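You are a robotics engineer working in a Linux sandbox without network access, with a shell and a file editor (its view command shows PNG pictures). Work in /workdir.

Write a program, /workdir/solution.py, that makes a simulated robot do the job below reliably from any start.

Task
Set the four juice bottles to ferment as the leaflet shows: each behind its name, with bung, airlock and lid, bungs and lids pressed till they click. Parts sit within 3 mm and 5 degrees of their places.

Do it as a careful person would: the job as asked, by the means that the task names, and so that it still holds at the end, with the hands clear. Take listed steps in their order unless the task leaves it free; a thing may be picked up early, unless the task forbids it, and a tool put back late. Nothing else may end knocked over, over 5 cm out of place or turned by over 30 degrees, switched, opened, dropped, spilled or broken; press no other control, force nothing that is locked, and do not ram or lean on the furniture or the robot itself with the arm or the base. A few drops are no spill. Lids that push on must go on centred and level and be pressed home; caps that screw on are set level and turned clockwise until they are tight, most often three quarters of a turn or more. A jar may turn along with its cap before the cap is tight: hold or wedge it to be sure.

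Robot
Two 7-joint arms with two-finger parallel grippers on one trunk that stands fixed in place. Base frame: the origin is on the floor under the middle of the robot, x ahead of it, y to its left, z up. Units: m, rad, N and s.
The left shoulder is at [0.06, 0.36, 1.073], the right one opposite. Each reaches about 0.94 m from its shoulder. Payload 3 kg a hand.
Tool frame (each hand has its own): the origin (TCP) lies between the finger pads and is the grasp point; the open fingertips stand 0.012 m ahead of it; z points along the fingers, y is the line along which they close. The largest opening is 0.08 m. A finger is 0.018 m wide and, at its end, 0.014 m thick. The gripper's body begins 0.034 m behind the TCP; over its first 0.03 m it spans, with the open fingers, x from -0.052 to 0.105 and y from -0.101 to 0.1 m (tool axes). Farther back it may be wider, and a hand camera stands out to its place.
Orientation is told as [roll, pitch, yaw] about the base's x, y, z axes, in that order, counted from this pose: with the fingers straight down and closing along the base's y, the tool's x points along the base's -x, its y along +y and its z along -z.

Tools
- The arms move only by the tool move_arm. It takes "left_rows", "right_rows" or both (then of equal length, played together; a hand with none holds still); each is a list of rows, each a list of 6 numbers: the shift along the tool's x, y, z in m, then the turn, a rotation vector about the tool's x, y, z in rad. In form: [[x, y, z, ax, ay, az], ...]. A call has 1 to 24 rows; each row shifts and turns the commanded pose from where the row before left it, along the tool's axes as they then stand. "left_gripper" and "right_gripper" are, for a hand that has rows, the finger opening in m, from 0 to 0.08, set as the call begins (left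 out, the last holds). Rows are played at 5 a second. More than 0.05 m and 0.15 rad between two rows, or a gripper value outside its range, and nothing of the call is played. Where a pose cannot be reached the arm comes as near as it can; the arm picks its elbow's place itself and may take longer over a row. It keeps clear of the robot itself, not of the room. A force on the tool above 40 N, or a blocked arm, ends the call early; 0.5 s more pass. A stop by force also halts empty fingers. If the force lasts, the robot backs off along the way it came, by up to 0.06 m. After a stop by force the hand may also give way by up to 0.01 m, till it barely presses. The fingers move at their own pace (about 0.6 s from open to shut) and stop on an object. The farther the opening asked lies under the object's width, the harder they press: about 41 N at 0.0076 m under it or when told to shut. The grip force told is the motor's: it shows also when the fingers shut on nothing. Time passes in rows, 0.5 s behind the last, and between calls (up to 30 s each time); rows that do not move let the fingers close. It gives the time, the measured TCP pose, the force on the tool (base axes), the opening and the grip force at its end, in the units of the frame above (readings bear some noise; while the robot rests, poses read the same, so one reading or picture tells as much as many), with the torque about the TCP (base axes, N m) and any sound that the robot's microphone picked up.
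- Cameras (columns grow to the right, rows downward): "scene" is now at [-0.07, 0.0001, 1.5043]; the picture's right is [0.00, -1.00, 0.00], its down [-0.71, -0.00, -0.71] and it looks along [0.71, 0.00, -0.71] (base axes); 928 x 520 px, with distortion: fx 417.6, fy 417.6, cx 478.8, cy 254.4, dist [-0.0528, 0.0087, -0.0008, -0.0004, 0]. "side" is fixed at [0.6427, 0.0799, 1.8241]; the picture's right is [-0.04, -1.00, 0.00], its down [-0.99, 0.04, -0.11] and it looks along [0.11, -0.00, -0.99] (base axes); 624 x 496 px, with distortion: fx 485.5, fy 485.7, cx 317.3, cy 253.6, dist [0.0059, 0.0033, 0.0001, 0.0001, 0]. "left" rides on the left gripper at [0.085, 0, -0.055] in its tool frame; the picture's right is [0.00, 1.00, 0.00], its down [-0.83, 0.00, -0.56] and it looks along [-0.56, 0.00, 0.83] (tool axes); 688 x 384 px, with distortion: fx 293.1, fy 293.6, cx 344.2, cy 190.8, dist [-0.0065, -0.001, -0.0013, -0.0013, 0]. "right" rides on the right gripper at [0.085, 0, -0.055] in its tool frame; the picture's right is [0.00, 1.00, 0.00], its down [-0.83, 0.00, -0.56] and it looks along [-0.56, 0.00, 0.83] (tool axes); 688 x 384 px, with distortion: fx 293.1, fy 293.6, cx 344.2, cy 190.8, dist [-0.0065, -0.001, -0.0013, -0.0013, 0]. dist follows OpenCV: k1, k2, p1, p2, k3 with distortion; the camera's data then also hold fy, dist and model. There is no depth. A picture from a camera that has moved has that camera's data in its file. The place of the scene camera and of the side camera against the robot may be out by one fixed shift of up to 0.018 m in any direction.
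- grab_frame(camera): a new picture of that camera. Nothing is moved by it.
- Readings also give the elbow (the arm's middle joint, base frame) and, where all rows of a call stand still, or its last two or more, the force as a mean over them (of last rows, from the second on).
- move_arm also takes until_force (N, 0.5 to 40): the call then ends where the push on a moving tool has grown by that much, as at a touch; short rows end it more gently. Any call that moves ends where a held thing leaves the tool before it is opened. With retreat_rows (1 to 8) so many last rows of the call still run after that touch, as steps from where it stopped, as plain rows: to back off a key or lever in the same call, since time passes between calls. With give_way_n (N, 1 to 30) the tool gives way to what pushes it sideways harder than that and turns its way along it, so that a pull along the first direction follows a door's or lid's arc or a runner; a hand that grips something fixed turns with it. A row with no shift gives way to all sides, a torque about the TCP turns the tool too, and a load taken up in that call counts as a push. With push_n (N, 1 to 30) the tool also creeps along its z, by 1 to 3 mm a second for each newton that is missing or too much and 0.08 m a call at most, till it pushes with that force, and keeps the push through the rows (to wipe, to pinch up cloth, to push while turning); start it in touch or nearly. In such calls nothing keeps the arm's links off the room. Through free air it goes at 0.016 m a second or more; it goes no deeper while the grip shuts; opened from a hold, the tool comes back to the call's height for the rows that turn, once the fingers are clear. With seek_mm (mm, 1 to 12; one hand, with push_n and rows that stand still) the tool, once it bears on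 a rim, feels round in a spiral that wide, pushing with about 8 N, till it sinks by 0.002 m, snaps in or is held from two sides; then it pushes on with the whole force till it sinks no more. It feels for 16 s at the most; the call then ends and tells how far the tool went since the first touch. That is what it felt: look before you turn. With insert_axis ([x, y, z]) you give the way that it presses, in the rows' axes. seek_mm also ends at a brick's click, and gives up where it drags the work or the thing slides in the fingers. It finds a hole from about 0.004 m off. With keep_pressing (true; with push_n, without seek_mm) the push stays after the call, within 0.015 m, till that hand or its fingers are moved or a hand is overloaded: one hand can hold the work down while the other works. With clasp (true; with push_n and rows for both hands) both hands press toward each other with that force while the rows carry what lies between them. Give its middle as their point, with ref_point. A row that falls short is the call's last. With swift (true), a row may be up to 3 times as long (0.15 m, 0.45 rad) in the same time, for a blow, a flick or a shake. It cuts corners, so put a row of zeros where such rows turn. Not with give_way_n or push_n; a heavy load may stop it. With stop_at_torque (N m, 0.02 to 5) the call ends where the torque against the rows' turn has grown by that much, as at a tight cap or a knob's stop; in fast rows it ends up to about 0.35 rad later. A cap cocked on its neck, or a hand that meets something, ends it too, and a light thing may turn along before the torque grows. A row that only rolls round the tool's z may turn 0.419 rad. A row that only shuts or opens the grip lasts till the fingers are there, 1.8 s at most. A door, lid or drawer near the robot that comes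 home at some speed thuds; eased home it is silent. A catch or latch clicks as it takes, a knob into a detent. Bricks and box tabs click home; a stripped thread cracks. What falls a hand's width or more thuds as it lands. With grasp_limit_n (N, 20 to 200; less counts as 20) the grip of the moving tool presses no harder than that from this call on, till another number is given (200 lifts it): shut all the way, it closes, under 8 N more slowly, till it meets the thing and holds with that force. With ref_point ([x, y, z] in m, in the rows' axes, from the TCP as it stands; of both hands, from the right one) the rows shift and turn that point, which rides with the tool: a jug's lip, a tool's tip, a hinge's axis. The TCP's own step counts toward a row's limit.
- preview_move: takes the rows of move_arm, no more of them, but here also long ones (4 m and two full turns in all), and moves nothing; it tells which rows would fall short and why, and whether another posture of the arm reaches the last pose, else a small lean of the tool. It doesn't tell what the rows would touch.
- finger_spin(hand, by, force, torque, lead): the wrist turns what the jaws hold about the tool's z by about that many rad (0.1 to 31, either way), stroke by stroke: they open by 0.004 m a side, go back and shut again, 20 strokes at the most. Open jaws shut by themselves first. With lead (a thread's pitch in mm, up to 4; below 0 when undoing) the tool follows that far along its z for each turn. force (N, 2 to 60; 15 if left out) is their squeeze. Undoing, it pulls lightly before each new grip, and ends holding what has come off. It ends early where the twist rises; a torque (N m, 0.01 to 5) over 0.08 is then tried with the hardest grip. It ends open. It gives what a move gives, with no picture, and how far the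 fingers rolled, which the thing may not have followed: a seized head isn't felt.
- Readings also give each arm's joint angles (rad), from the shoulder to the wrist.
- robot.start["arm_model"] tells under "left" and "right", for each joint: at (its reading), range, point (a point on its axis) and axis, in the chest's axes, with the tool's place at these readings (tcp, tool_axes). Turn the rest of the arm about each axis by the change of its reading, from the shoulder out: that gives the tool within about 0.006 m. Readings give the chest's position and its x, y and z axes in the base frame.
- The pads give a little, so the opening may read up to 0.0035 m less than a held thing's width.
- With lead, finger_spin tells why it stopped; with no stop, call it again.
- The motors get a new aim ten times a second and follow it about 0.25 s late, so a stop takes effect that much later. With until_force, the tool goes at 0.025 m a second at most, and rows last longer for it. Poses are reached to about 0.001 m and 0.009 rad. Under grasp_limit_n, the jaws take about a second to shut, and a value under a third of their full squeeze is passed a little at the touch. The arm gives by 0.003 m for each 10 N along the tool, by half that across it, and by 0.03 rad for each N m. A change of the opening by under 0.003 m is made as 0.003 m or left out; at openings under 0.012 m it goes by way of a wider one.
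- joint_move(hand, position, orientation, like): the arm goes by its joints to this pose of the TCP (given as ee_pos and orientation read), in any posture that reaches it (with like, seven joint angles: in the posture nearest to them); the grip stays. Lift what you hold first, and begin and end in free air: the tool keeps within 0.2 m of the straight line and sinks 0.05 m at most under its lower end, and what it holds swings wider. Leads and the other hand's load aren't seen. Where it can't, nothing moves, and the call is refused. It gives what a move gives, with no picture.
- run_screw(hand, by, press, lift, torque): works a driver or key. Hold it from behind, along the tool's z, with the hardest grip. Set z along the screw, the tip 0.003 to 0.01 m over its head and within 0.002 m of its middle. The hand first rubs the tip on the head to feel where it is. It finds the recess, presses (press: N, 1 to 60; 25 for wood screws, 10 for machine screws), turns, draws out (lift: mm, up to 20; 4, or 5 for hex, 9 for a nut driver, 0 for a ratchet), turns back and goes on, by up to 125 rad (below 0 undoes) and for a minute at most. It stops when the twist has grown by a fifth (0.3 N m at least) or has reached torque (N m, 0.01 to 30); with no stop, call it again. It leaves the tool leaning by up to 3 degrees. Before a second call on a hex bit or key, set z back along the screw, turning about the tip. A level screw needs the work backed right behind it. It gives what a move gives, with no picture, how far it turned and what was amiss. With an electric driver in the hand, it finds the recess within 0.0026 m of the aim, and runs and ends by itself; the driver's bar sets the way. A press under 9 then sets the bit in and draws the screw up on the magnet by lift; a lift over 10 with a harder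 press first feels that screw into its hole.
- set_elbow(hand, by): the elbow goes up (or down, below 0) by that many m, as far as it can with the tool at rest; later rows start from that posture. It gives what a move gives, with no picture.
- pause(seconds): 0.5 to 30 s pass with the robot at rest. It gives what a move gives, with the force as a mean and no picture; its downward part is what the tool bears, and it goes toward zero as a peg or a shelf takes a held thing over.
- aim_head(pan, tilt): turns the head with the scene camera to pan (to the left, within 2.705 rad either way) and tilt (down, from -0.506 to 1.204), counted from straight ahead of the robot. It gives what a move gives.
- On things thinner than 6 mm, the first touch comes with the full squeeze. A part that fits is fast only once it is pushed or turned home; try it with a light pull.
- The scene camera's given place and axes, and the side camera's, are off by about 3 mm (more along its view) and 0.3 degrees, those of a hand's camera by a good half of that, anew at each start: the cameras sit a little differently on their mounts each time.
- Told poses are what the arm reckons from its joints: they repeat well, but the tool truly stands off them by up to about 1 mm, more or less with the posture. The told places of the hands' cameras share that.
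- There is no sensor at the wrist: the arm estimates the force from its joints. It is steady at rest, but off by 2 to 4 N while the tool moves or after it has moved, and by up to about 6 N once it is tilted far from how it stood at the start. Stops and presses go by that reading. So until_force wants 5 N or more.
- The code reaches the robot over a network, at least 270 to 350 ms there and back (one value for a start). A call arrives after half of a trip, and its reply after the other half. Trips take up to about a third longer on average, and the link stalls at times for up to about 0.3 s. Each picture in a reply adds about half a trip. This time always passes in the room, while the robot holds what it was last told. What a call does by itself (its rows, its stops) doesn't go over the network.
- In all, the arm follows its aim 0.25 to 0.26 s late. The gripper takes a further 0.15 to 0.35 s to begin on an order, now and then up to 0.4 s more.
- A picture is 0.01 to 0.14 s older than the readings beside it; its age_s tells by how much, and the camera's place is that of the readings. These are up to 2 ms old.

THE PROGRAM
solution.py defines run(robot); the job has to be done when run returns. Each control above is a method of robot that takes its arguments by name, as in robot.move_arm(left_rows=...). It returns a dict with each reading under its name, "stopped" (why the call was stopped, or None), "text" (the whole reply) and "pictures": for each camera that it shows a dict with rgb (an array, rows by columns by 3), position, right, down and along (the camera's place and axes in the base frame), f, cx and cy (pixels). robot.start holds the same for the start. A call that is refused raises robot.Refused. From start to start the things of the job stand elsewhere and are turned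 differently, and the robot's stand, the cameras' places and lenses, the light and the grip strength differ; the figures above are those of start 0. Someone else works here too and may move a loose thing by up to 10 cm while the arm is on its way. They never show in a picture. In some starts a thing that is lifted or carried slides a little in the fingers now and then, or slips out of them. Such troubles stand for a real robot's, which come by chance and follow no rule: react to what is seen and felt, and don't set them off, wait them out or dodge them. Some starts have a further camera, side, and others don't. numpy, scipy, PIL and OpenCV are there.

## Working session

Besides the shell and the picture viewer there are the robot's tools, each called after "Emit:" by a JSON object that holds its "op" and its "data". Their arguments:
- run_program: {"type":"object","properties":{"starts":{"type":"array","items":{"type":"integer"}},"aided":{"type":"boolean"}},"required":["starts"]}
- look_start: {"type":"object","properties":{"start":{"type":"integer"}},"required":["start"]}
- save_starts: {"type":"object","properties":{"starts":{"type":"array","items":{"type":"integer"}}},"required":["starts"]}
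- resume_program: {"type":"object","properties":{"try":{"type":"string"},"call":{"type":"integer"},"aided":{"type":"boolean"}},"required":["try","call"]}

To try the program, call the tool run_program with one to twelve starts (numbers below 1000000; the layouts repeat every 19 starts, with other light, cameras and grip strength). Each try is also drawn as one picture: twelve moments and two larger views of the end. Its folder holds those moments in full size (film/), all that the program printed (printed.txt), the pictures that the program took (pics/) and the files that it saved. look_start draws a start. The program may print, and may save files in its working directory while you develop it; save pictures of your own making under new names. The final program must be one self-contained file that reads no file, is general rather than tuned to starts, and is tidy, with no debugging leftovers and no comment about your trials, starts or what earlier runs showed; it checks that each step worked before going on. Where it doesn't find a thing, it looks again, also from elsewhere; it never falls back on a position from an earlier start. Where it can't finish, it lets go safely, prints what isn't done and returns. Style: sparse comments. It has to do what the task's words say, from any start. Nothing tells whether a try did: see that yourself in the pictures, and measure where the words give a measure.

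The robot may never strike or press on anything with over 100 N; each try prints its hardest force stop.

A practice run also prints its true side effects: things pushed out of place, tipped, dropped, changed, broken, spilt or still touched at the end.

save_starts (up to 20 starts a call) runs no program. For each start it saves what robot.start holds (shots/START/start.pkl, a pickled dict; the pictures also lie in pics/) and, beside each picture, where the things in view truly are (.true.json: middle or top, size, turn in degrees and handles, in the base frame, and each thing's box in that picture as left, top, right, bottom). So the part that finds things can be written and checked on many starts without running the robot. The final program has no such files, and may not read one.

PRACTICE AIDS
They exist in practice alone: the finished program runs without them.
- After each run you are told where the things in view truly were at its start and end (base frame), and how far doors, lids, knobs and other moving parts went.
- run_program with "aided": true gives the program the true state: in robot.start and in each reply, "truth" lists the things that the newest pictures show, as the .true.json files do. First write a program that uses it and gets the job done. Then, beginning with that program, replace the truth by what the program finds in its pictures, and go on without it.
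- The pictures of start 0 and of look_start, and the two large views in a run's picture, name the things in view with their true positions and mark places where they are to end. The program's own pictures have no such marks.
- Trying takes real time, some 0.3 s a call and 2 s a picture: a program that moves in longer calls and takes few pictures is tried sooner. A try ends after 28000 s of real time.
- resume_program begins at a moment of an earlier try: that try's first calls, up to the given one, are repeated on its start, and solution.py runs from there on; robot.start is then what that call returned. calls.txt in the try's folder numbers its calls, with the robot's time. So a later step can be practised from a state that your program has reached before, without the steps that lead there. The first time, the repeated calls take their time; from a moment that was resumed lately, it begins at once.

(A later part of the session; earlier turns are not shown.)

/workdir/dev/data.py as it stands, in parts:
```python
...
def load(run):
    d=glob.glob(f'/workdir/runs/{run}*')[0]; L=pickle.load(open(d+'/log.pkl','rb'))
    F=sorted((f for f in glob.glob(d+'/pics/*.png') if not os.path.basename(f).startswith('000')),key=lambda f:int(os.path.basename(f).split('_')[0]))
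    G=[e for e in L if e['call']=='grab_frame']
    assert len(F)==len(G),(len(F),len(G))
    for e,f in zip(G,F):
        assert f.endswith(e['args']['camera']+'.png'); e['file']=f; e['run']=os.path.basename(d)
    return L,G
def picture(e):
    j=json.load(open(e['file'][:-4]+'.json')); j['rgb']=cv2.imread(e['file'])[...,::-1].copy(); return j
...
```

```bash
cd /workdir; cat src/d_arm.py src/e_task.py src/z_aided.py
```

```text
# ---------------------------------------------------------------- arms

class Arm:
    """Keeps track of the commanded pose, since rows are steps from it."""

    def __init__(self, robot, hand):
        self.robot, self.hand = robot, hand
        self.read(robot.start)
        self.resync()

    def read(self, reply):
        hand = self.hand
        self.p = np.array(reply[hand + '_ee_pos'])
        self.axes = Rotation.from_euler('xyz', reply[hand + '_orientation']).as_matrix() * (-1, 1, -1)
        self.force = np.array(reply.get(hand + '_mean force') or reply[hand + '_ft_force'])
        self.width = reply[hand + '_grip_width']
        self.stopped = reply['stopped']
        self.short = 'out of reach' in reply['text']
        self.clicked = 'snap' in str(reply.get('heard')) or 'click' in str(reply.get('heard'))

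    def resync(self):
        self.aim_p, self.aim_axes = self.p, self.axes

    @property
    def pose(self):
        x, y, z = self.aim_axes.T
        ahead = np.cross(y, UP)
        return Pose(self.aim_p, np.arctan2(ahead[1], ahead[0]), np.arctan2(-x[2], -z[2]))

    def steps_to(self, pose, step):
        turn = Rotation.from_matrix(self.aim_axes.T @ pose.axes).as_rotvec()
        return max(np.linalg.norm(pose.p - self.aim_p) / step, np.linalg.norm(turn) / 0.14), turn

    def rows(self, pose, step=0.045):
        count, turn = self.steps_to(pose, step)
        count = max(1, int(np.ceil(count - 1e-6)))
        rows, shift = [], (pose.p - self.aim_p) / count
        for _ in range(count):
            rows.append([*map(float, shift @ self.aim_axes), *map(float, turn / count)])
            self.aim_axes = self.aim_axes @ Rotation.from_rotvec(turn / count).as_matrix()
        self.aim_p, self.aim_axes = pose.p, pose.axes
        return rows

    def play(self, rows, opening=None, **options):
        if opening is not None:
            options[self.hand + '_gripper'] = float(opening)
        for i in range(0, len(rows), 24):
            self.read(self.robot.move_arm(**{self.hand + '_rows': rows[i:i + 24]}, **options))
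            if self.stopped or self.short:
                break
        if self.short or (self.stopped and 'as much as was asked' not in self.stopped):
            self.resync()
            raise Trouble(self.stopped or 'a pose was out of reach')

    def move(self, pose, step=0.045, opening=None):
        self.play(self.rows(pose, step) + still(2), opening)

    def follow(self, path, goal, opening=None):
        rows = self.rows(path[0])
        rows += still(1) if np.abs(rows).max() > 0.004 else []
        for pose, after in zip(path[1:], path[2:] + [None]):
            if after is None or self.steps_to(after, 0.045)[0] > 1:
                rows += self.rows(pose)
        if path[-1].p[2] > goal.p[2] + 0.001:
            rows += still(1)
        self.play(rows + self.rows(goal) + still(2), opening)
        if np.linalg.norm(self.p - goal.p) > 0.003:
            self.resync()
            self.move(goal)

    def feel(self, goal, force, slow=0.006):
        """Goes to goal until something is touched, slowly on the last stretch; true at a touch."""
        start, way = self.aim_p, unit(goal.p - self.aim_p)
        rows = self.rows(goal.moved(-slow * way), 0.005) if dot(goal.p - start, way) > slow else []
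        self.play(rows + self.rows(goal, 0.0016), until_force=force)
        if self.stopped:
            self.aim_p = start + dot(self.p - start, way) * way
        return bool(self.stopped)

    def close(self, squeeze):
        self.play(still(8), 0.0, grasp_limit_n=squeeze)

    def open(self, opening):
        self.play(still(4), opening)

    def raise_elbow(self):
        self.read(self.robot.set_elbow(hand=self.hand, by=0.3))
        self.resync()


def still(count):
    return [[0.0] * 6] * count


# ---------------------------------------------------------------- the job

class Worker:
    def __init__(self, robot):
        self.arms = {hand: Arm(robot, hand) for hand in SIDES}
        self.eyes = Eyes(robot)
        self.world = World()

    def travel(self, arm, goal, opening=None, hold=None):
        body = hand_points(max(arm.width, opening or 0))
        if hold:
            body = np.vstack([body, hold.points()])
        relief = Relief(self.world, [hold.thing] if hold else [])
        for last in (False, True):
            try:
                return arm.follow(route(relief, arm.hand, arm.pose, goal, body), goal, opening)
            except Trouble:
                if last or arm.stopped:
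                    raise
                arm.raise_elbow()

    def park(self, arm):
        spot = Pose(np.array([0.45, 0.52 * SIDES[arm.hand], 1.06]), 0.0, 0.0)
        if np.linalg.norm(arm.p - spot.p) > 0.01:
            self.travel(arm, spot)

    def take_turn(self, hand):
        for other in self.arms.values():
            if other.hand != hand:
                self.park(other)
        return self.arms[hand]

    def survey(self):
        views = []
        for hand, side in SIDES.items():
            arm = self.take_turn(hand)
            for x, y, tilt in ((0.62, 0.36, -15), (0.62, 0.08, -15), (0.72, 0.22, -25)):
                self.travel(arm, Pose(np.array([x, y * side, 1.05]), 0.0, np.radians(tilt)), 0.08)
                views.append(self.eyes.look(arm, 'survey'))
        self.eyes.chart(self.world, views)

    def read_names(self):
        stand = self.world.stand
        for side in (1, -1):
            eyes = [stand.point(along, side * away, 1.08) for away in (0.19, 0.16, 0.13, 0.11) for along in (0, 0.06, -0.06)]
            hand, pose = lookout(eyes, stand.point(0, side * STAND_HALF[1], STAND_TOP))
            arm = self.take_turn(hand)
            self.travel(arm, pose, 0.08)
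            self.eyes.look(arm, 'names', side=side)

    def pick(self, arm, job):
        thing, grasp, opening = job.thing, job.grasp, job.opening
        kind = thing.kind
        for _ in range(1):
            self.travel(arm, grasp_view(thing, grasp), opening)
            before = thing.middle
            if not self.eyes.locate(arm, self.world, thing):
                raise Trouble(f'the {kind.name} is not where it was')
            if np.linalg.norm(thing.middle - before) < 0.008 or getattr(thing, 'guess', 0):
                grasp = self.regrasp(arm, job, grasp, before)
                break
            raise Trouble(f'the {kind.name} has moved')
        clear = Relief(World(things=[thing])).top.max() + 0.008 + tip_drop(grasp.tilt) - grasp.p[2]
        rows = arm.rows(grasp.moved((arm.aim_p[2] - grasp.p[2]) * UP)) + arm.rows(grasp.moved(clear * UP))
        arm.play(rows + still(2))
        before = thing.middle
        if not self.eyes.locate(arm, self.world, thing, 'near') or np.linalg.norm(thing.middle - before) > 0.004:
            raise Trouble(f'the {kind.name} has moved')
        error = (arm.p - arm.aim_p) * (1, 1, 0)
        arm.aim_p = arm.aim_p + error
        arm.play(arm.rows(grasp.moved(clear * UP)))
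        if arm.feel(grasp, 7):
            if arm.p[2] > grasp.p[2] + 0.006:
                raise Trouble('the fingers met something')
            arm.move(arm.pose.moved(0.001 * UP))
        arm.close(kind.squeeze)
        if not (0.019 if kind is BUNG else kind.width - 0.004) < arm.width < kind.width + 0.003:
            raise Trouble(f'the {kind.name} was missed')
        hold = hold_at(thing, Pose(arm.p, grasp.heading, grasp.tilt))
        arm.move(arm.pose.moved(0.05 * UP), 0.02)
        self.eyes.inspect(arm, hold, 'lifted')
        thing.slot = None
        return hold

    def regrasp(self, arm, job, grasp, before):
        return grasp.moved(job.thing.middle - before)

    def place(self, arm, hold, job):
        world, thing, slot = self.world, hold.thing, job.slot
        kind = thing.kind
        for _ in range(3):
            seat = world.seat(slot, kind)
            cost, goal = best_goal(stack_relief(world, slot, thing), arm.hand, hold, seat)
            if not np.isfinite(cost):
                raise Trouble('the place cannot be reached')
            self.travel(arm, seat_view(kind, goal, seat), hold=hold)
            self.eyes.inspect(arm, hold, 'hover', world, slot)
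            if np.linalg.norm(world.seat(slot, kind) - seat) < 0.008:
                break
        seat = world.seat(slot, kind)
        goal = hold.pose(seat, goal.heading)
        over = goal.moved((kind.mouth - kind.seat + 0.008) * UP)
        arm.play(arm.rows(over.moved((arm.aim_p[2] - over.p[2]) * UP)) + arm.rows(over) + still(2))
        self.eyes.inspect(arm, hold, 'over', world, slot)
        arm.aim_p = arm.aim_p + (arm.p - arm.aim_p) * (1, 1, 0)
        arm.play(arm.rows(over))
        arm.feel(goal.moved(-0.004 * UP), 8, 0.012 if kind is not BUNG else 0.02)
        left = arm.p[2] - goal.p[2]
        note('seated', kind.name, 'left %.1f' % (1000 * left))
        if left > 0.005:
            raise Trouble(f'the {kind.name} did not go in')
        if job.final and kind.clicks:
            if not self.press(arm):
                note('NO CLICK')
        arm.open(opening_for(kind))
        thing.base, thing.axis, thing.slot, thing.home = seat, UP.copy(), slot, job.final
        view = grasp_view(thing, goal, 0.06)
        arm.play(arm.rows(goal.moved(0.06 * UP), 0.03) + arm.rows(view) + still(2))
        self.eyes.locate(arm, world, thing, 'after')

    def press(self, arm):
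        """Pushes down by steps until the click, then takes the push off again."""
        start, top, clicked = arm.pose, arm.p[2], arm.clicked
        arm.play(still(2), 0.0, grasp_limit_n=45)
        rest = arm.force[2]
        for depth in np.arange(0.010, 0.032, 0.004):
            if clicked or arm.force[2] - rest > 31 or arm.force[2] > 33:
                break
            arm.play(arm.rows(start.moved(-depth * UP), 0.002) + still(2))
            clicked = arm.clicked
        note('press', 'clicked' if clicked else 'silent', 'F', (arm.force - (0, 0, rest)).round(1), 'sank %.1f' % (1000 * (top - arm.p[2])))
        arm.move(start.moved((arm.p[2] - start.p[2]) * UP), 0.004)
        return clicked

    def work(self):
        self.survey()
        self.read_names()
        for kind in LEVELS:
            for _ in range(14):
                job = Planner(self.world, kind).next_job()
                if not job:
                    break
                note('JOB', kind.name, job.hand, job.slot, job.final, 'cost %.1f' % job.cost, job.grasp.p, 'tilt %.0f %.0f' % (np.degrees(job.grasp.tilt), np.degrees(job.goal.tilt)), 'head %.0f %.0f' % (np.degrees(job.grasp.heading), np.degrees(job.goal.heading)))
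                arm = self.take_turn(job.hand)
                try:
                    self.place(arm, self.pick(arm, job), job)
                except Trouble as trouble:
                    note('TROUBLE', trouble)
                    self.eyes.look(arm, 'trouble')
                    job.thing.tries += 1
                    arm.open(opening_for(kind))
                    arm.move(arm.pose.moved(0.04 * UP))
                    self.survey()
        for arm in self.arms.values():
            self.park(arm)


def run(robot):
    Worker(robot).work()

import pickle, time, copy, traceback
np.set_printoptions(precision=4, suppress=True, linewidth=200)
LOG = []
STATE = {'n': 0, 'clock': 0, 'truth': {}}


def note(*a):
    print('[%d %.0fs]' % (STATE['n'], STATE['clock']), *a)


class Spy:
    def __init__(s, robot):
        s._r = robot; s.start = robot.start; s.Refused = robot.Refused

    def __getattr__(s, name):
        f = getattr(s._r, name)

        def call(**k):
            STATE['n'] += 1
            r = f(**k)
            STATE['clock'] = r.get('clock', STATE['clock'])
            if r.get('stopped') and 'as much as' not in r['stopped'] or 'out of reach' in r['text']:
                note('!!', name, r['stopped'], [x for x in r if 'reach' in x], [r[h + '_joint angles'] for h in SIDES if h + '_rows' in k])
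            if r.get('heard') and set(r['heard'].split(', ')) != {'snap'}:
                note('heard', r['heard'])
            LOG.append(dict(n=STATE['n'], call=name, args={a: (len(b) if 'rows' in a and a != 'retreat_rows' else b) for a, b in k.items()},
                            reply={a: b for a, b in r.items() if a not in ('pictures', 'text')}))
            return r
        return call


def kind_of(n):
    return BOTTLE if 'bottle' in n else LID if 'lid' in n else BUNG if 'bung' in n else AIRLOCK


def plain(t):
    return dict(kind=t.kind.name, base=t.base.copy(), axis=t.axis.copy(), juice=t.juice, slot=t.slot, home=t.home)


class Eyes:
    def __init__(s, robot):
        s.robot = robot

    def look(s, arm, tag, **ctx):
        r = s.robot.grab_frame(camera=arm.hand)
        LOG[-1].update(tag=tag, hand=arm.hand, p=arm.p, axes=arm.axes, width=arm.width, **ctx)
        s.pic = r['pictures'][arm.hand]
        return r['truth']

    def thing(s, t, old=None):
        k, c, a = kind_of(t['name']), np.array(t['centre']), UP.copy()
        if t['tilt'] > 45:
            a = level_dir(np.radians(t['yaw'] + 90))
            if old is not None and not old.upright:
                a = a * np.sign(dot(a, old.axis))
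            elif c[2] > 0.74 and a[1] < 0 or c[2] < 0.74 and dot(a, c - s.board) < 0:
                a = -a
        if t['tilt'] > 135:
            a = -UP
        return Thing(k, c - a * k.height / 2, a, t['name'].split()[0] if k is BOTTLE else None)

    def chart(s, world, views):
        found = []
        for v in views + [s.robot.grab_frame(camera='scene')['truth']]:
            for t in v:
                if 'stand' in t['name']:
                    world.stand = Stand(np.array(t['centre'][:2]), np.radians(t['yaw']), JUICES)
                elif not any(np.linalg.norm(np.array(t['centre']) - u['centre']) < .005 for u in found):
                    found.append(t)
        s.board = np.mean([t['centre'] for t in found if kind_of(t['name']) is AIRLOCK], 0)
        old = world.things
        world.things = [s.thing(t) for t in found]
        lids = sorted([t for t in world.things if t.kind is LID], key=lambda t: t.base[0])
        if len(lids) == 3:
            note('GUESSED LID')
            g = [o for o in old if getattr(o, 'guess', 0)]
            world.things.append(g[0] if g else Thing(LID, lids[2].base + (lids[2].base - lids[0].base) / 2))
            world.things[-1].guess = 1
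        for t in list(world.things):
            for o in old:
                if o.kind is t.kind and np.linalg.norm(o.middle - t.middle) < .01:
                    t.tries, t.home = o.tries, o.home
            for slot in range(4):
                if np.linalg.norm(t.base - world.stand.point(SLOTS[slot], 0, t.kind.seat)) < .008:
                    t.slot = slot
            if t.slot is None:
                t.home = False
                if t.kind is AIRLOCK and t.upright and not old:
                    world.things.append(Thing(SOCKET, np.r_[t.base[:2], BOARD]))
            if not t.upright:
                note('not upright', plain(t))
        world.things += [t for t in old if t.kind is SOCKET]

    def nearest(s, truth, kind, at, juice=None):
        c = [t for t in truth if 'stand' not in t['name'] and kind_of(t['name']) is kind and (not juice or juice in t['name'])]
        t = min(c, key=lambda t: np.linalg.norm(t['centre'] - at), default=None)
        return t, (np.linalg.norm(t['centre'] - at) if t else 9)

    def locate(s, arm, world, thing, tag='far'):
        truth = s.look(arm, tag, thing=plain(thing), things=[plain(t) for t in world.things])
        t, d = s.nearest(truth, thing.kind, thing.middle, thing.juice)
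        if d > .015 and thing.kind is LID and getattr(thing, 'guess', 0):
            if tag == 'far' and thing.slot is None:
                pic = s.pic
                g = np.mgrid[-.05:.05:.001, -.05:.05:.001].T
                P = np.concatenate([g + thing.base[:2], np.full(g.shape[:2] + (1,), .741)], -1) - pic['position']
                q = P @ np.array([pic['right'], pic['down'], pic['along']]).T
                im = cv2.remap(np.ascontiguousarray(pic['rgb'][..., 2]), *[(pic['f'] * q[..., i] / q[..., 2] + pic[c]).astype('f4') for i, c in enumerate(('cx', 'cy'))], 1).astype('f4')
                k = np.hypot(*np.mgrid[-22:23, -22:23]); k = ((k < 18.5) - 1.5 * ((k >= 18.5) & (k < 21))).astype('f4')
                sc = cv2.filter2D(im, -1, k) - 1e6 * (np.hypot(*g.T).T > .028)
                thing.base = thing.base + np.r_[g[np.unravel_index(sc.argmax(), sc.shape)], 0]
            return True
        if d > .003:
            note('OFF', tag, thing.kind.name, thing.middle, t and (t['centre'], t['tilt']))
        if d > .03:
            return False
        new = s.thing(t, thing)
        thing.base, thing.axis = new.base, new.axis
        return True

    def inspect(s, arm, hold, tag, world=None, slot=None):
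        thing = hold.thing
        truth = s.look(arm, tag, thing=plain(thing), hold=(hold.base.copy(), hold.tilt), slot=slot, things=world and [plain(t) for t in world.things])
        mid = arm.p + arm.axes @ (hold.base + hold.axis * thing.kind.height / 2)
        t, d = s.nearest(truth, thing.kind, mid, thing.juice)
        if d < .03:
            off = (t['centre'] - mid) @ arm.axes
            tilt = np.degrees(np.arccos(np.clip((arm.axes @ hold.axis)[2], -1, 1)))
            if d > .002 or abs(tilt - t['tilt']) > 1.6:
                note('SLID', tag, thing.kind.name, 'tool mm', (1000 * off).round(1), 'tilt', t['tilt'], 'expected %.0f' % tilt, 'width', arm.width)
                hold.base = hold.base + off * (1, 0, 1)
        elif not getattr(thing, 'guess', 0):
            note('not seen in hand', tag, arm.width, t and (t['centre'], t['tilt']))
        if world:
            before = world.seat(slot, thing.kind)
            for t in truth:
                if 'stand' in t['name']:
                    world.stand = Stand(np.array(t['centre'][:2]), np.radians(t['yaw']), JUICES)
            if thing.kind is not BOTTLE:
                under = world.stacked(slot, LEVELS[LEVELS.index(thing.kind) - 1])
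                t, d = s.nearest(truth, under.kind, under.middle)
                if d < .04:
                    under.base = s.thing(t).base
            d = np.linalg.norm(world.seat(slot, thing.kind) - before)
            if d > .002:
                note('SEAT MOVED', tag, 1000 * d)


def run(robot):
    t0 = time.time()
    try:
        Worker(Spy(robot)).work()
    except Exception:
        print(traceback.format_exc())
    pickle.dump(LOG, open('log.pkl', 'wb'))
    note('end, real %.0f s' % (time.time() - t0))
```

```bash
cd /workdir; cat dev/data.py dev/lg.py dev/truth.py dev/cam.py; ls runs; ls runs/009_start31 | head -30
```

```text
import pickle,glob,os,json,cv2,numpy as np
def load(run):
    d=glob.glob(f'/workdir/runs/{run}*')[0]; L=pickle.load(open(d+'/log.pkl','rb'))
    F=sorted((f for f in glob.glob(d+'/pics/*.png') if not os.path.basename(f).startswith('000')),key=lambda f:int(os.path.basename(f).split('_')[0]))
    G=[e for e in L if e['call']=='grab_frame']
    assert len(F)==len(G),(len(F),len(G))
    for e,f in zip(G,F):
        assert f.endswith(e['args']['camera']+'.png'); e['file']=f; e['run']=os.path.basename(d)
    return L,G
def picture(e):
    j=json.load(open(e['file'][:-4]+'.json')); j['rgb']=cv2.imread(e['file'])[...,::-1].copy(); return j
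def montage(ims,out,cols=2,sc=1):
    ims=[cv2.resize(i,None,fx=sc,fy=sc,interpolation=cv2.INTER_CUBIC if sc>1 else cv2.INTER_AREA) if sc!=1 else i for i in ims]
    ims=[i if i.shape==ims[0].shape else cv2.resize(i,ims[0].shape[1::-1]) for i in ims]
    while len(ims)%cols: ims.append(ims[0]*0)
    cv2.imwrite(out,np.vstack([np.hstack(ims[i:i+cols]) for i in range(0,len(ims),cols)]))
def lab(im,t,y=16):
    im=np.ascontiguousarray(im); cv2.putText(im,t,(4,y),0,.5,(0,0,0),3); cv2.putText(im,t,(4,y),0,.5,(0,255,255),1); return im
if __name__=='__main__':
    import sys
    out,cols,sc=sys.argv[1],int(sys.argv[2]),float(sys.argv[3]); ims=[]
    for a in sys.argv[4:]:
        run,ns=a.split(':'); G=load(run)[1]
        for n in ns.split(','):
            for e in G:
                if (str(e['n'])==n) or e.get('tag')==n or ('-' in n and int(n.split('-')[0])<=e['n']<=int(n.split('-')[1])):
                    ims.append(lab(cv2.imread(e['file']),'%s %d %s'%(e['run'],e['n'],e.get('tag'))))
    montage(ims,out,cols,sc)
import pickle,sys,numpy as np,glob
np.set_printoptions(precision=4,suppress=True,linewidth=220)
d=glob.glob(f'/workdir/runs/{sys.argv[1]}*')[0]; L=pickle.load(open(d+'/log.pkl','rb')); a,b=map(int,sys.argv[2:4])
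for e in L:
    if a<=e['n']<=b:
        r=e['reply']; A=e['args']
        if e['call']=='grab_frame':
            s=''
            if 'thing' in e and 'truth' in r:
                k=e['thing']['kind']; c=[t for t in r['truth'] if (k in t['name'].split()[-1])]
                if c: t=min(c,key=lambda t:np.linalg.norm(t['centre']-e['p'])); s=(t['centre'],t['tilt'],t['yaw'])
            print(e['n'],'   pic',e.get('tag'),s); continue
        h='left' if 'left_rows' in A or A.get('hand')=='left' else 'right'
        print(e['n'],r['clock'],A,r[h+'_ee_pos'],'F',r.get(h+'_mean force') or r[h+'_ft_force'],'w',r[h+'_grip_width'],r[h+'_finger_force'],r.get('heard') or '',(r['stopped'] or '')[:70])
import json,glob,numpy as np
def things(s):
    th={}
    for f in glob.glob(f'/workdir/shots/{s}/pics/*.true.json'):
        for t in json.load(open(f))['things']:
            th[(t['name'],tuple(t['centre']))]=t
    return [th[k] for k in sorted(th)]
import json,cv2,numpy as np
class Cam:
        j=json.load(open(path+'.json')); s.im=cv2.imread(path+'.png'); s.j=j
        s.C=np.array(j['position']); s.M=np.array([j['right'],j['down'],j['along']])
    def project(s,P):
        j=s.j; q=(np.asarray(P)-s.C)@s.M.T; x=q[...,0]/q[...,2]; y=q[...,1]/q[...,2]
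        k1,k2,p1,p2,k3=j['dist']; r=x*x+y*y; d=1+k1*r+k2*r*r
        return np.stack([j['f']*(x*d+2*p1*x*y+p2*(r+2*x*x))+j['cx'],j['fy']*(y*d+p1*(r+2*y*y)+2*p2*x*y)+j['cy']],-1)
    def plane(s,o,u,v,us,vs,ppm,grid=.005):
        U,V=np.meshgrid(np.arange(us[0],us[1],1/ppm),np.arange(vs[1],vs[0],-1/ppm))
        uv=s.project(o+U[...,None]*u+V[...,None]*v).astype('f4')
        im=cv2.remap(s.im,uv[...,0],uv[...,1],cv2.INTER_CUBIC)
        ov=im.copy()
        for a in np.arange(np.ceil(us[0]/grid)*grid,us[1],grid):
            x=int(round((a-us[0])*ppm)); cv2.line(ov,(x,0),(x,im.shape[0]),(255,0,255),1)
            if round(a/grid)%2==0: cv2.putText(im,'%d'%round(a*1000),(x-8,12),0,.4,(0,0,0),1); cv2.putText(ov,'%d'%round(a*1000),(x-8,12),0,.4,(0,0,0),1)
        for a in np.arange(np.ceil(vs[0]/grid)*grid,vs[1],grid):
            y=int(round((vs[1]-a)*ppm)); cv2.line(ov,(0,y),(im.shape[1],y),(255,0,255),1)
            if round(a/grid)%2==0: cv2.putText(im,'%d'%round(a*1000),(0,y),0,.4,(255,255,255),1); cv2.putText(ov,'%d'%round(a*1000),(0,y),0,.4,(255,255,255),1)
        return cv2.addWeighted(im,.75,ov,.25,0)
    def elev(s,o,w,zs,ppm):
        o=np.array(o); d=o-s.C; d[2]=0; d/=np.linalg.norm(d)
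        return s.plane(o,np.array([d[1],-d[0],0]),np.array([0,0,1.]),(-w,w),zs,ppm)
002_start0
003_start0
004_start0
005_start0
006_start9
007_start7
008_start13
009_start31
009_start45
009_start57
009_start87
calls.txt
film
film.png
log.pkl
pics
printed.txt
solution.py
```

```bash
cd /workdir; python3 dev/data.py dev/a.png 3 0.9 009_start57:survey,names; python3 - <<'E'
import sys; sys.path.insert(0,'dev')
from data import *
L,G=load('009_start57')
for e in G[:40]: print(e['n'],e.get('tag'),e.get('hand'),e.get('thing',{}).get('kind'),e.get('width'))
e=G[0]; print({k:v for k,v in picture(e).items() if k!='rgb'}); print(e['reply'].keys()); print(e['reply']['truth'][:3])
E
```

```text
3 survey left None 0.08
5 survey left None 0.08
7 survey left None 0.08
10 survey right None 0.08
12 survey right None 0.08
14 survey right None 0.08
15 None None None None
17 names right None 0.08
21 names left None 0.08
23 far left bottle 0.052
25 near left bottle 0.052
30 lifted left bottle 0.0294
32 hover left bottle 0.0294
34 over left bottle 0.0294
39 after left bottle 0.0523
41 far left bottle 0.0523
43 near left bottle 0.0523
48 lifted left bottle 0.0296
50 hover left bottle 0.0296
52 over left bottle 0.0296
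57 after left bottle 0.0517
59 far left bottle 0.0517
61 near left bottle 0.0517
66 lifted left bottle 0.03
68 hover left bottle 0.03
70 over left bottle 0.03
75 after left bottle 0.052
77 far left bottle 0.052
79 near left bottle 0.052
84 lifted left bottle 0.0299
86 hover left bottle 0.0299
88 over left bottle 0.0299
93 after left bottle 0.0519
95 far left bung 0.0439
97 near left bung 0.0439
102 lifted left bung 0.025
105 hover left bung 0.025
107 over left bung 0.0293
116 after left bung 0.0441
121 far right bung 0.0439
{'position': [0.5528, 0.3607, 1.1249], 'right': [0.001, 1.0, 0.0002], 'down': [0.9449, -0.001, 0.3273], 'along': [0.3273, -0.0001, -0.9449], 'f': 293.1, 'cx': 344.2, 'cy': 190.8, 'fy': 293.6, 'dist': [-0.0065, -0.001, -0.0013, -0.0013, 0], 'model': 'radial', 'age_s': 0.046}
dict_keys(['stopped', 'taken', 'truth'])
[{'name': 'oak bottle stand', 'centre': [0.746, 0.046, 0.742], 'size': [0.318, 0.082, 0.045], 'yaw': -135.0, 'tilt': 0, 'foot_top_z': [0.72, 0.765]}, {'name': 'apple juice bottle', 'centre': [0.76, 0.385, 0.803], 'size': [0.06, 0.06, 0.15], 'yaw': -97.0, 'tilt': 0, 'foot_top_z': [0.728, 0.878]}, {'name': 'clear airlock', 'centre': [0.667, -0.286, 0.769], 'size': [0.03, 0.029, 0.078], 'yaw': -84.0, 'tilt': 0, 'foot_top_z': [0.73, 0.808]}]
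```

View /workdir/dev/a.png

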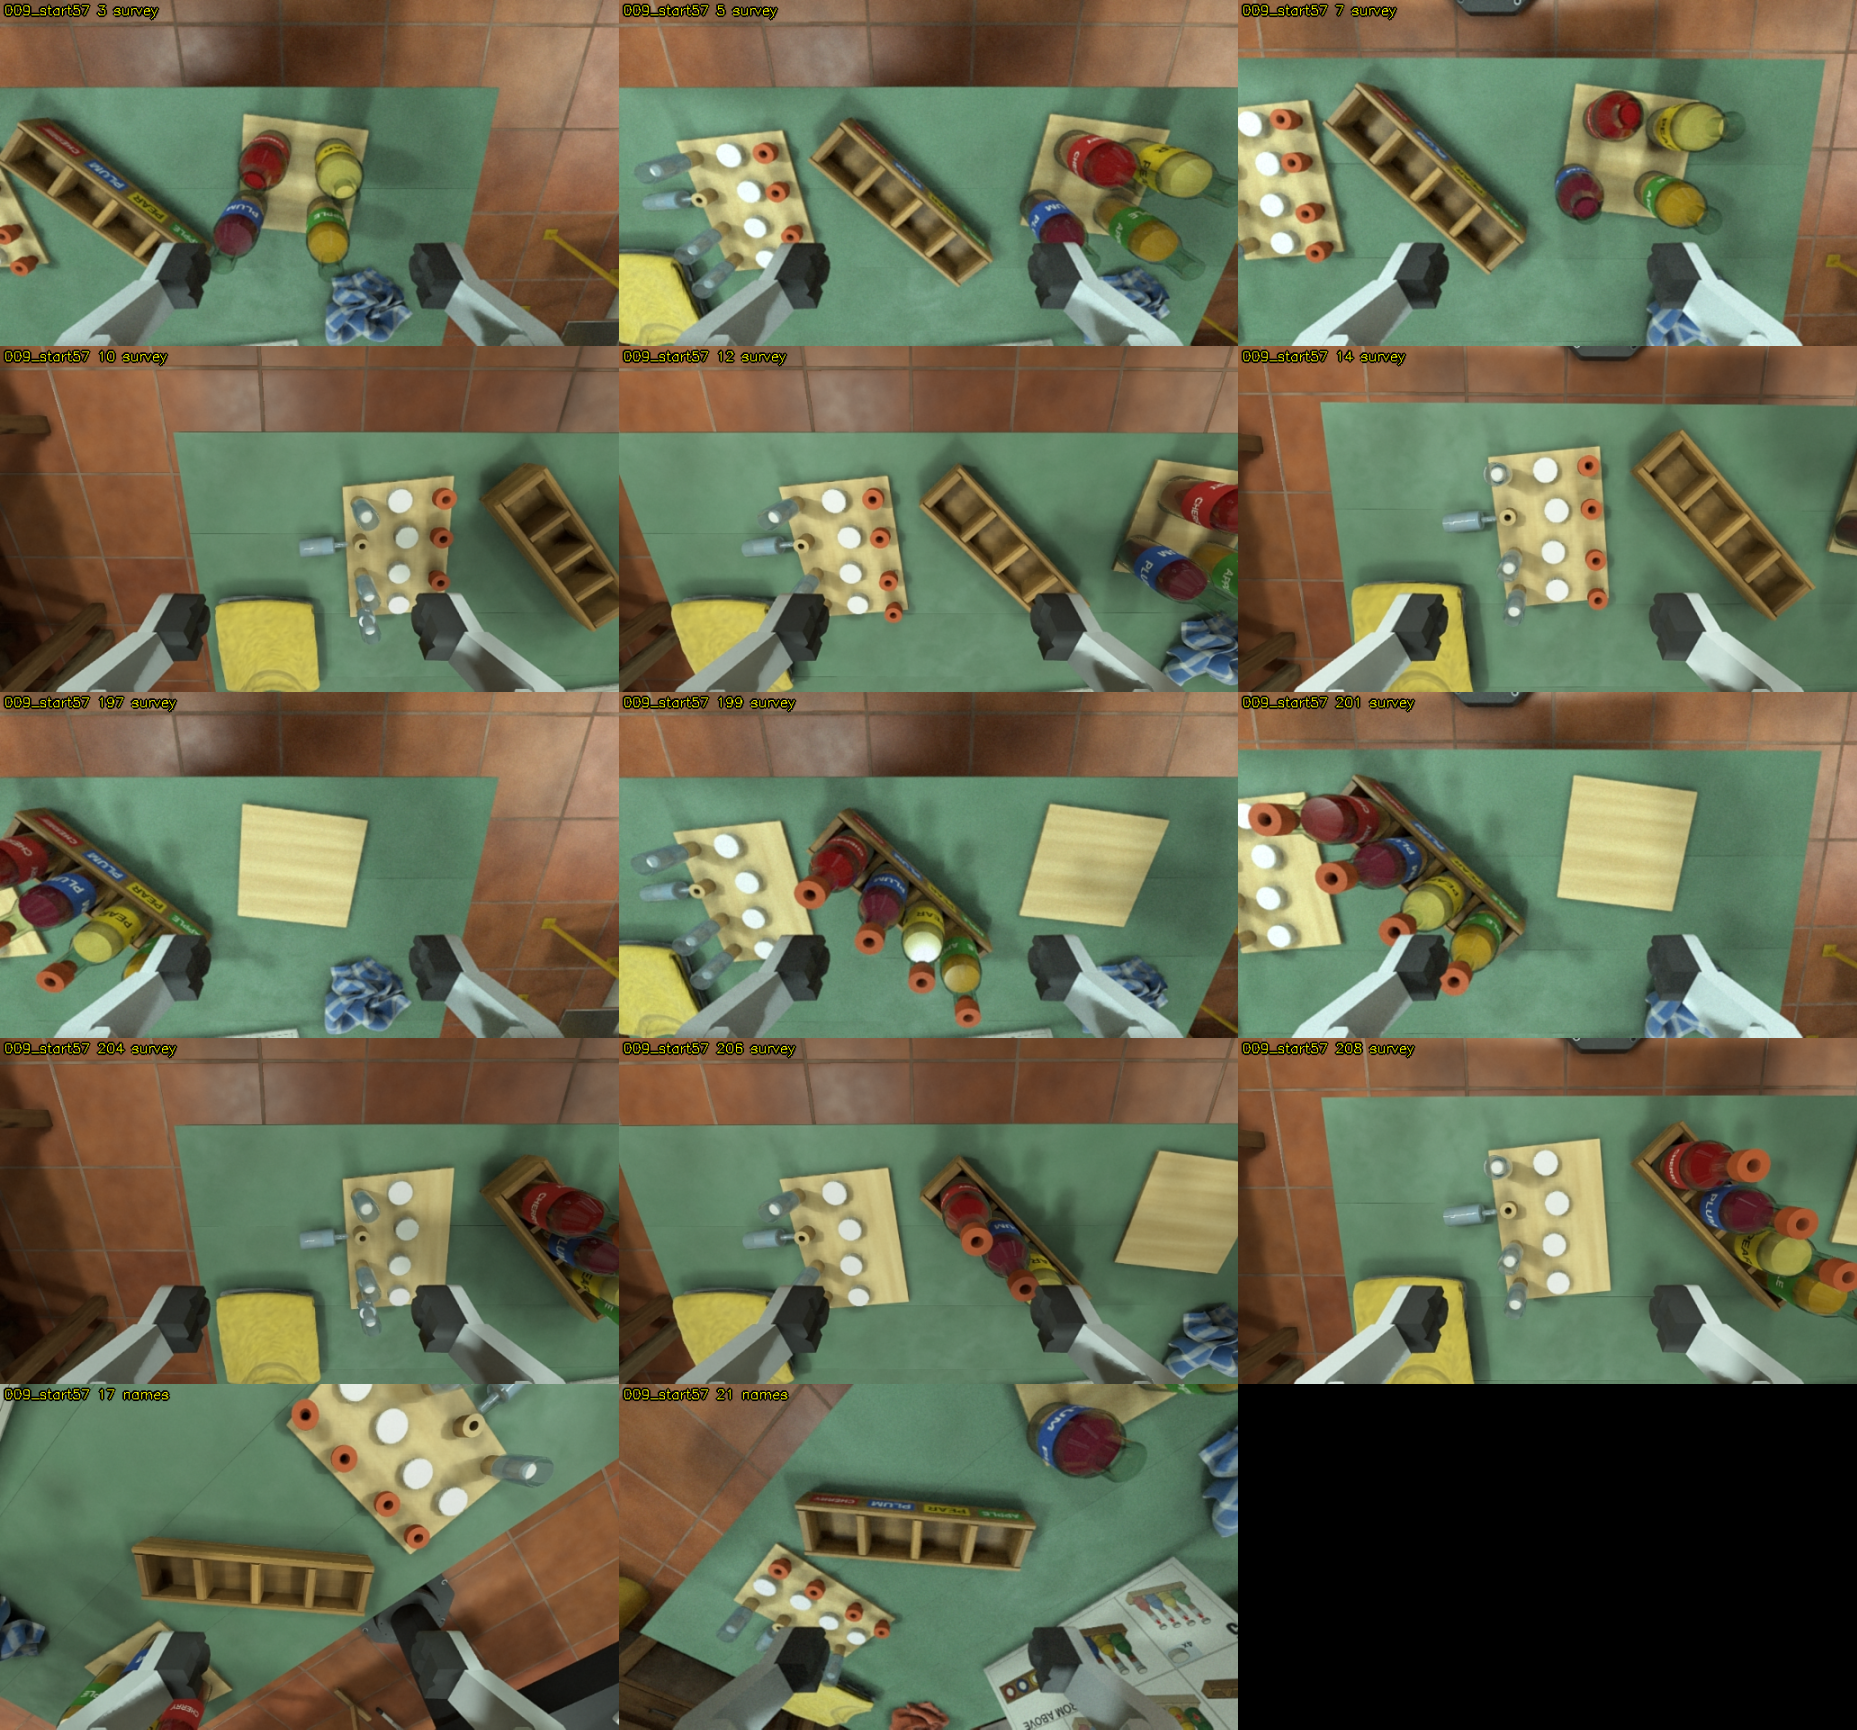

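```bash
cd /workdir; python3 dev/data.py dev/a.png 3 0.9 009_start57:23-39,95-116; python3 - <<'E'
import sys; sys.path.insert(0,'dev')
from data import *
L,G=load('009_start57')
print([(e['n'],e.get('tag'),e.get('thing',{}).get('kind')) for e in G if e.get('tag')=='far'])
E
```

```text
[(23, 'far', 'bottle'), (41, 'far', 'bottle'), (59, 'far', 'bottle'), (77, 'far', 'bottle'), (95, 'far', 'bung'), (121, 'far', 'bung'), (143, 'far', 'bung'), (166, 'far', 'bung'), (187, 'far', 'airlock'), (211, 'far', 'airlock'), (230, 'far', 'airlock'), (249, 'far', 'airlock'), (268, 'far', 'airlock'), (286, 'far', 'airlock'), (308, 'far', 'lid'), (332, 'far', 'lid'), (354, 'far', 'lid'), (376, 'far', 'lid')]
```

View /workdir/dev/a.png

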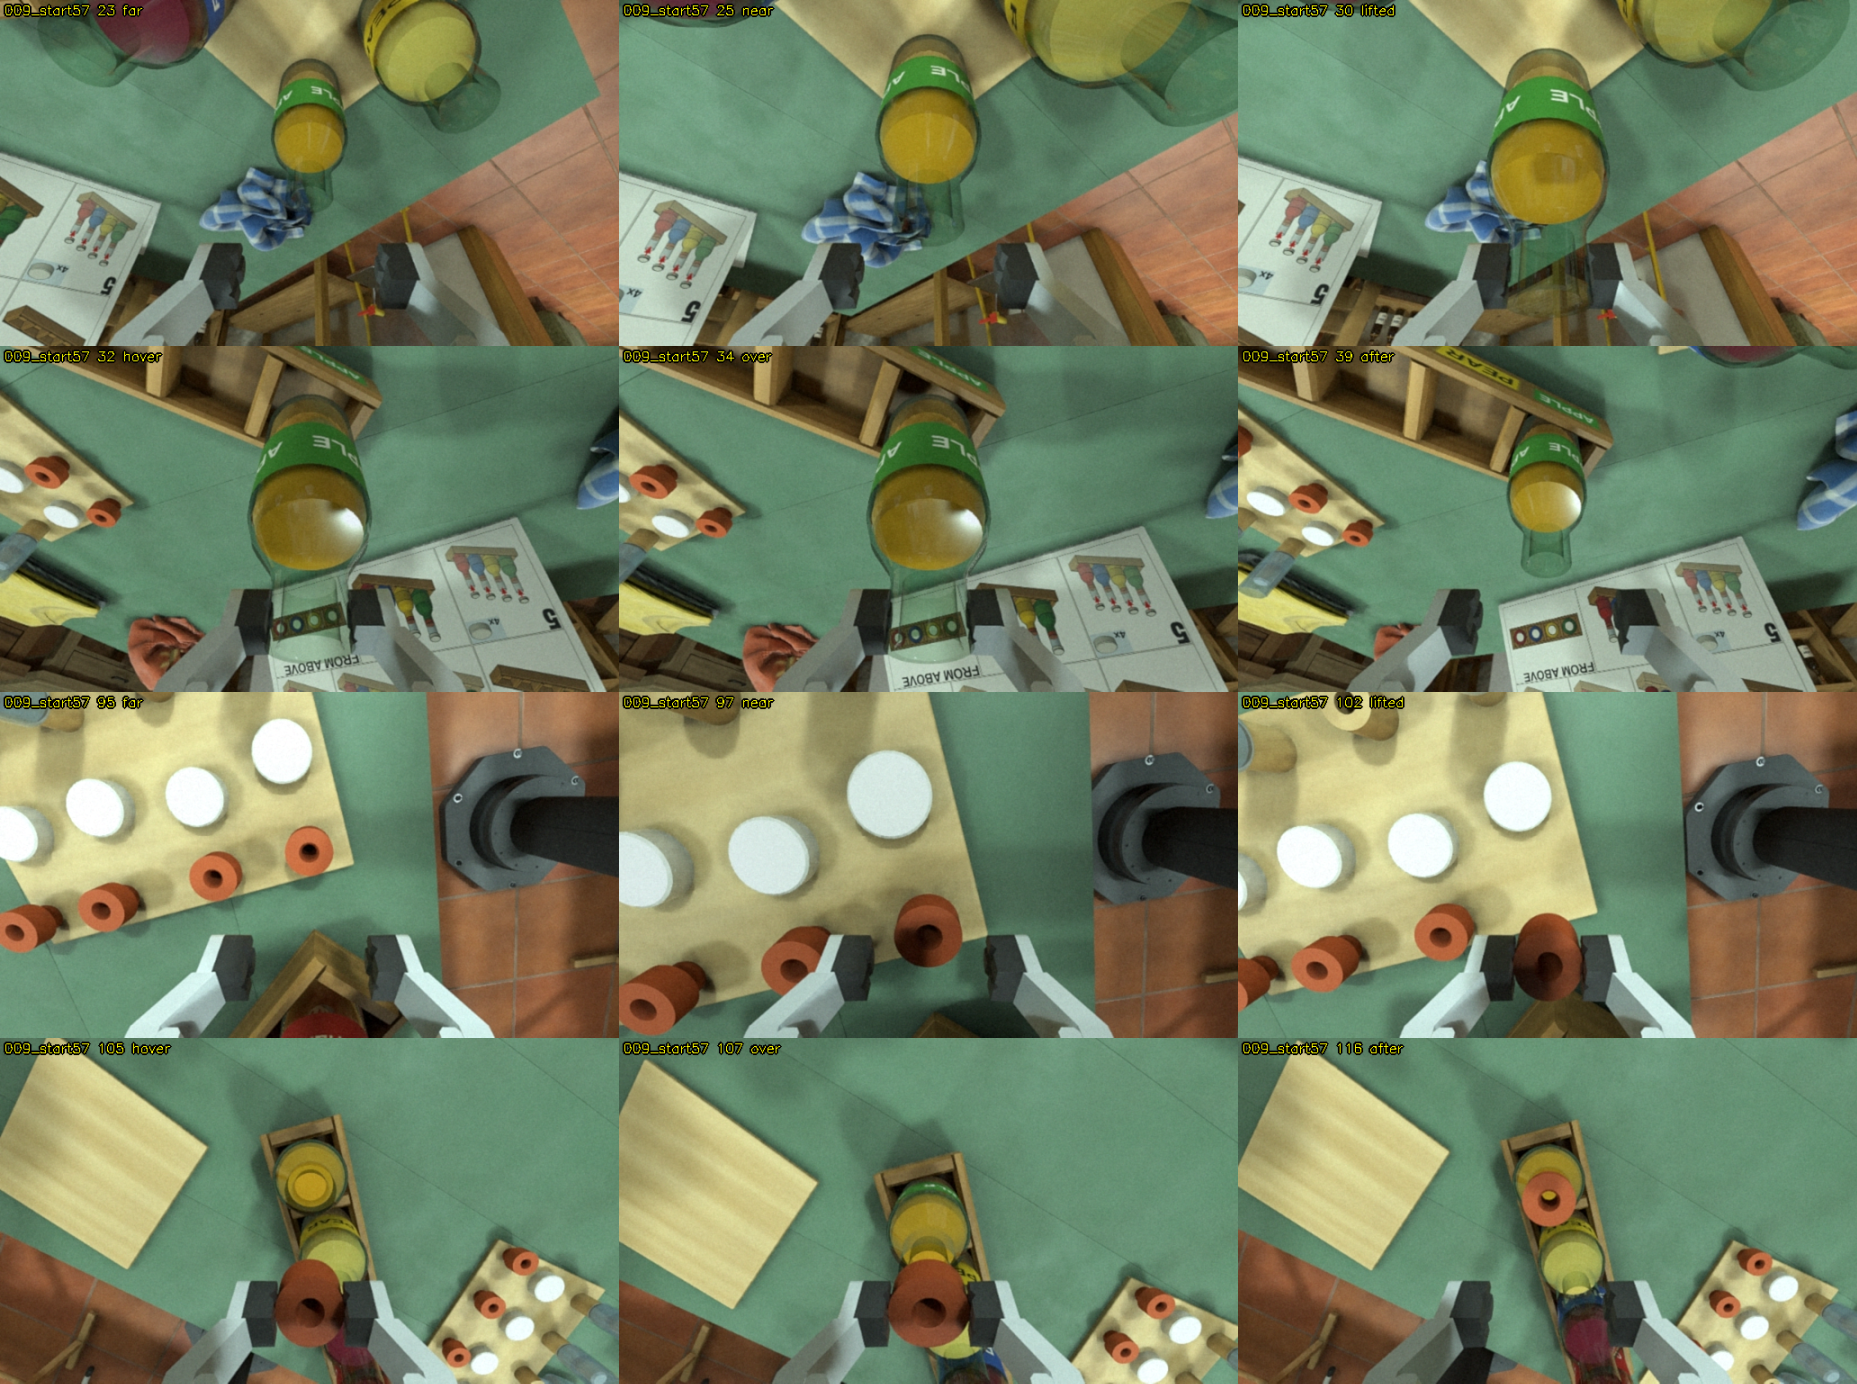

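```bash
cd /workdir; python3 dev/data.py dev/a.png 3 0.9 009_start57:211-228,249-266,308-330
```

```text
(no output)
```

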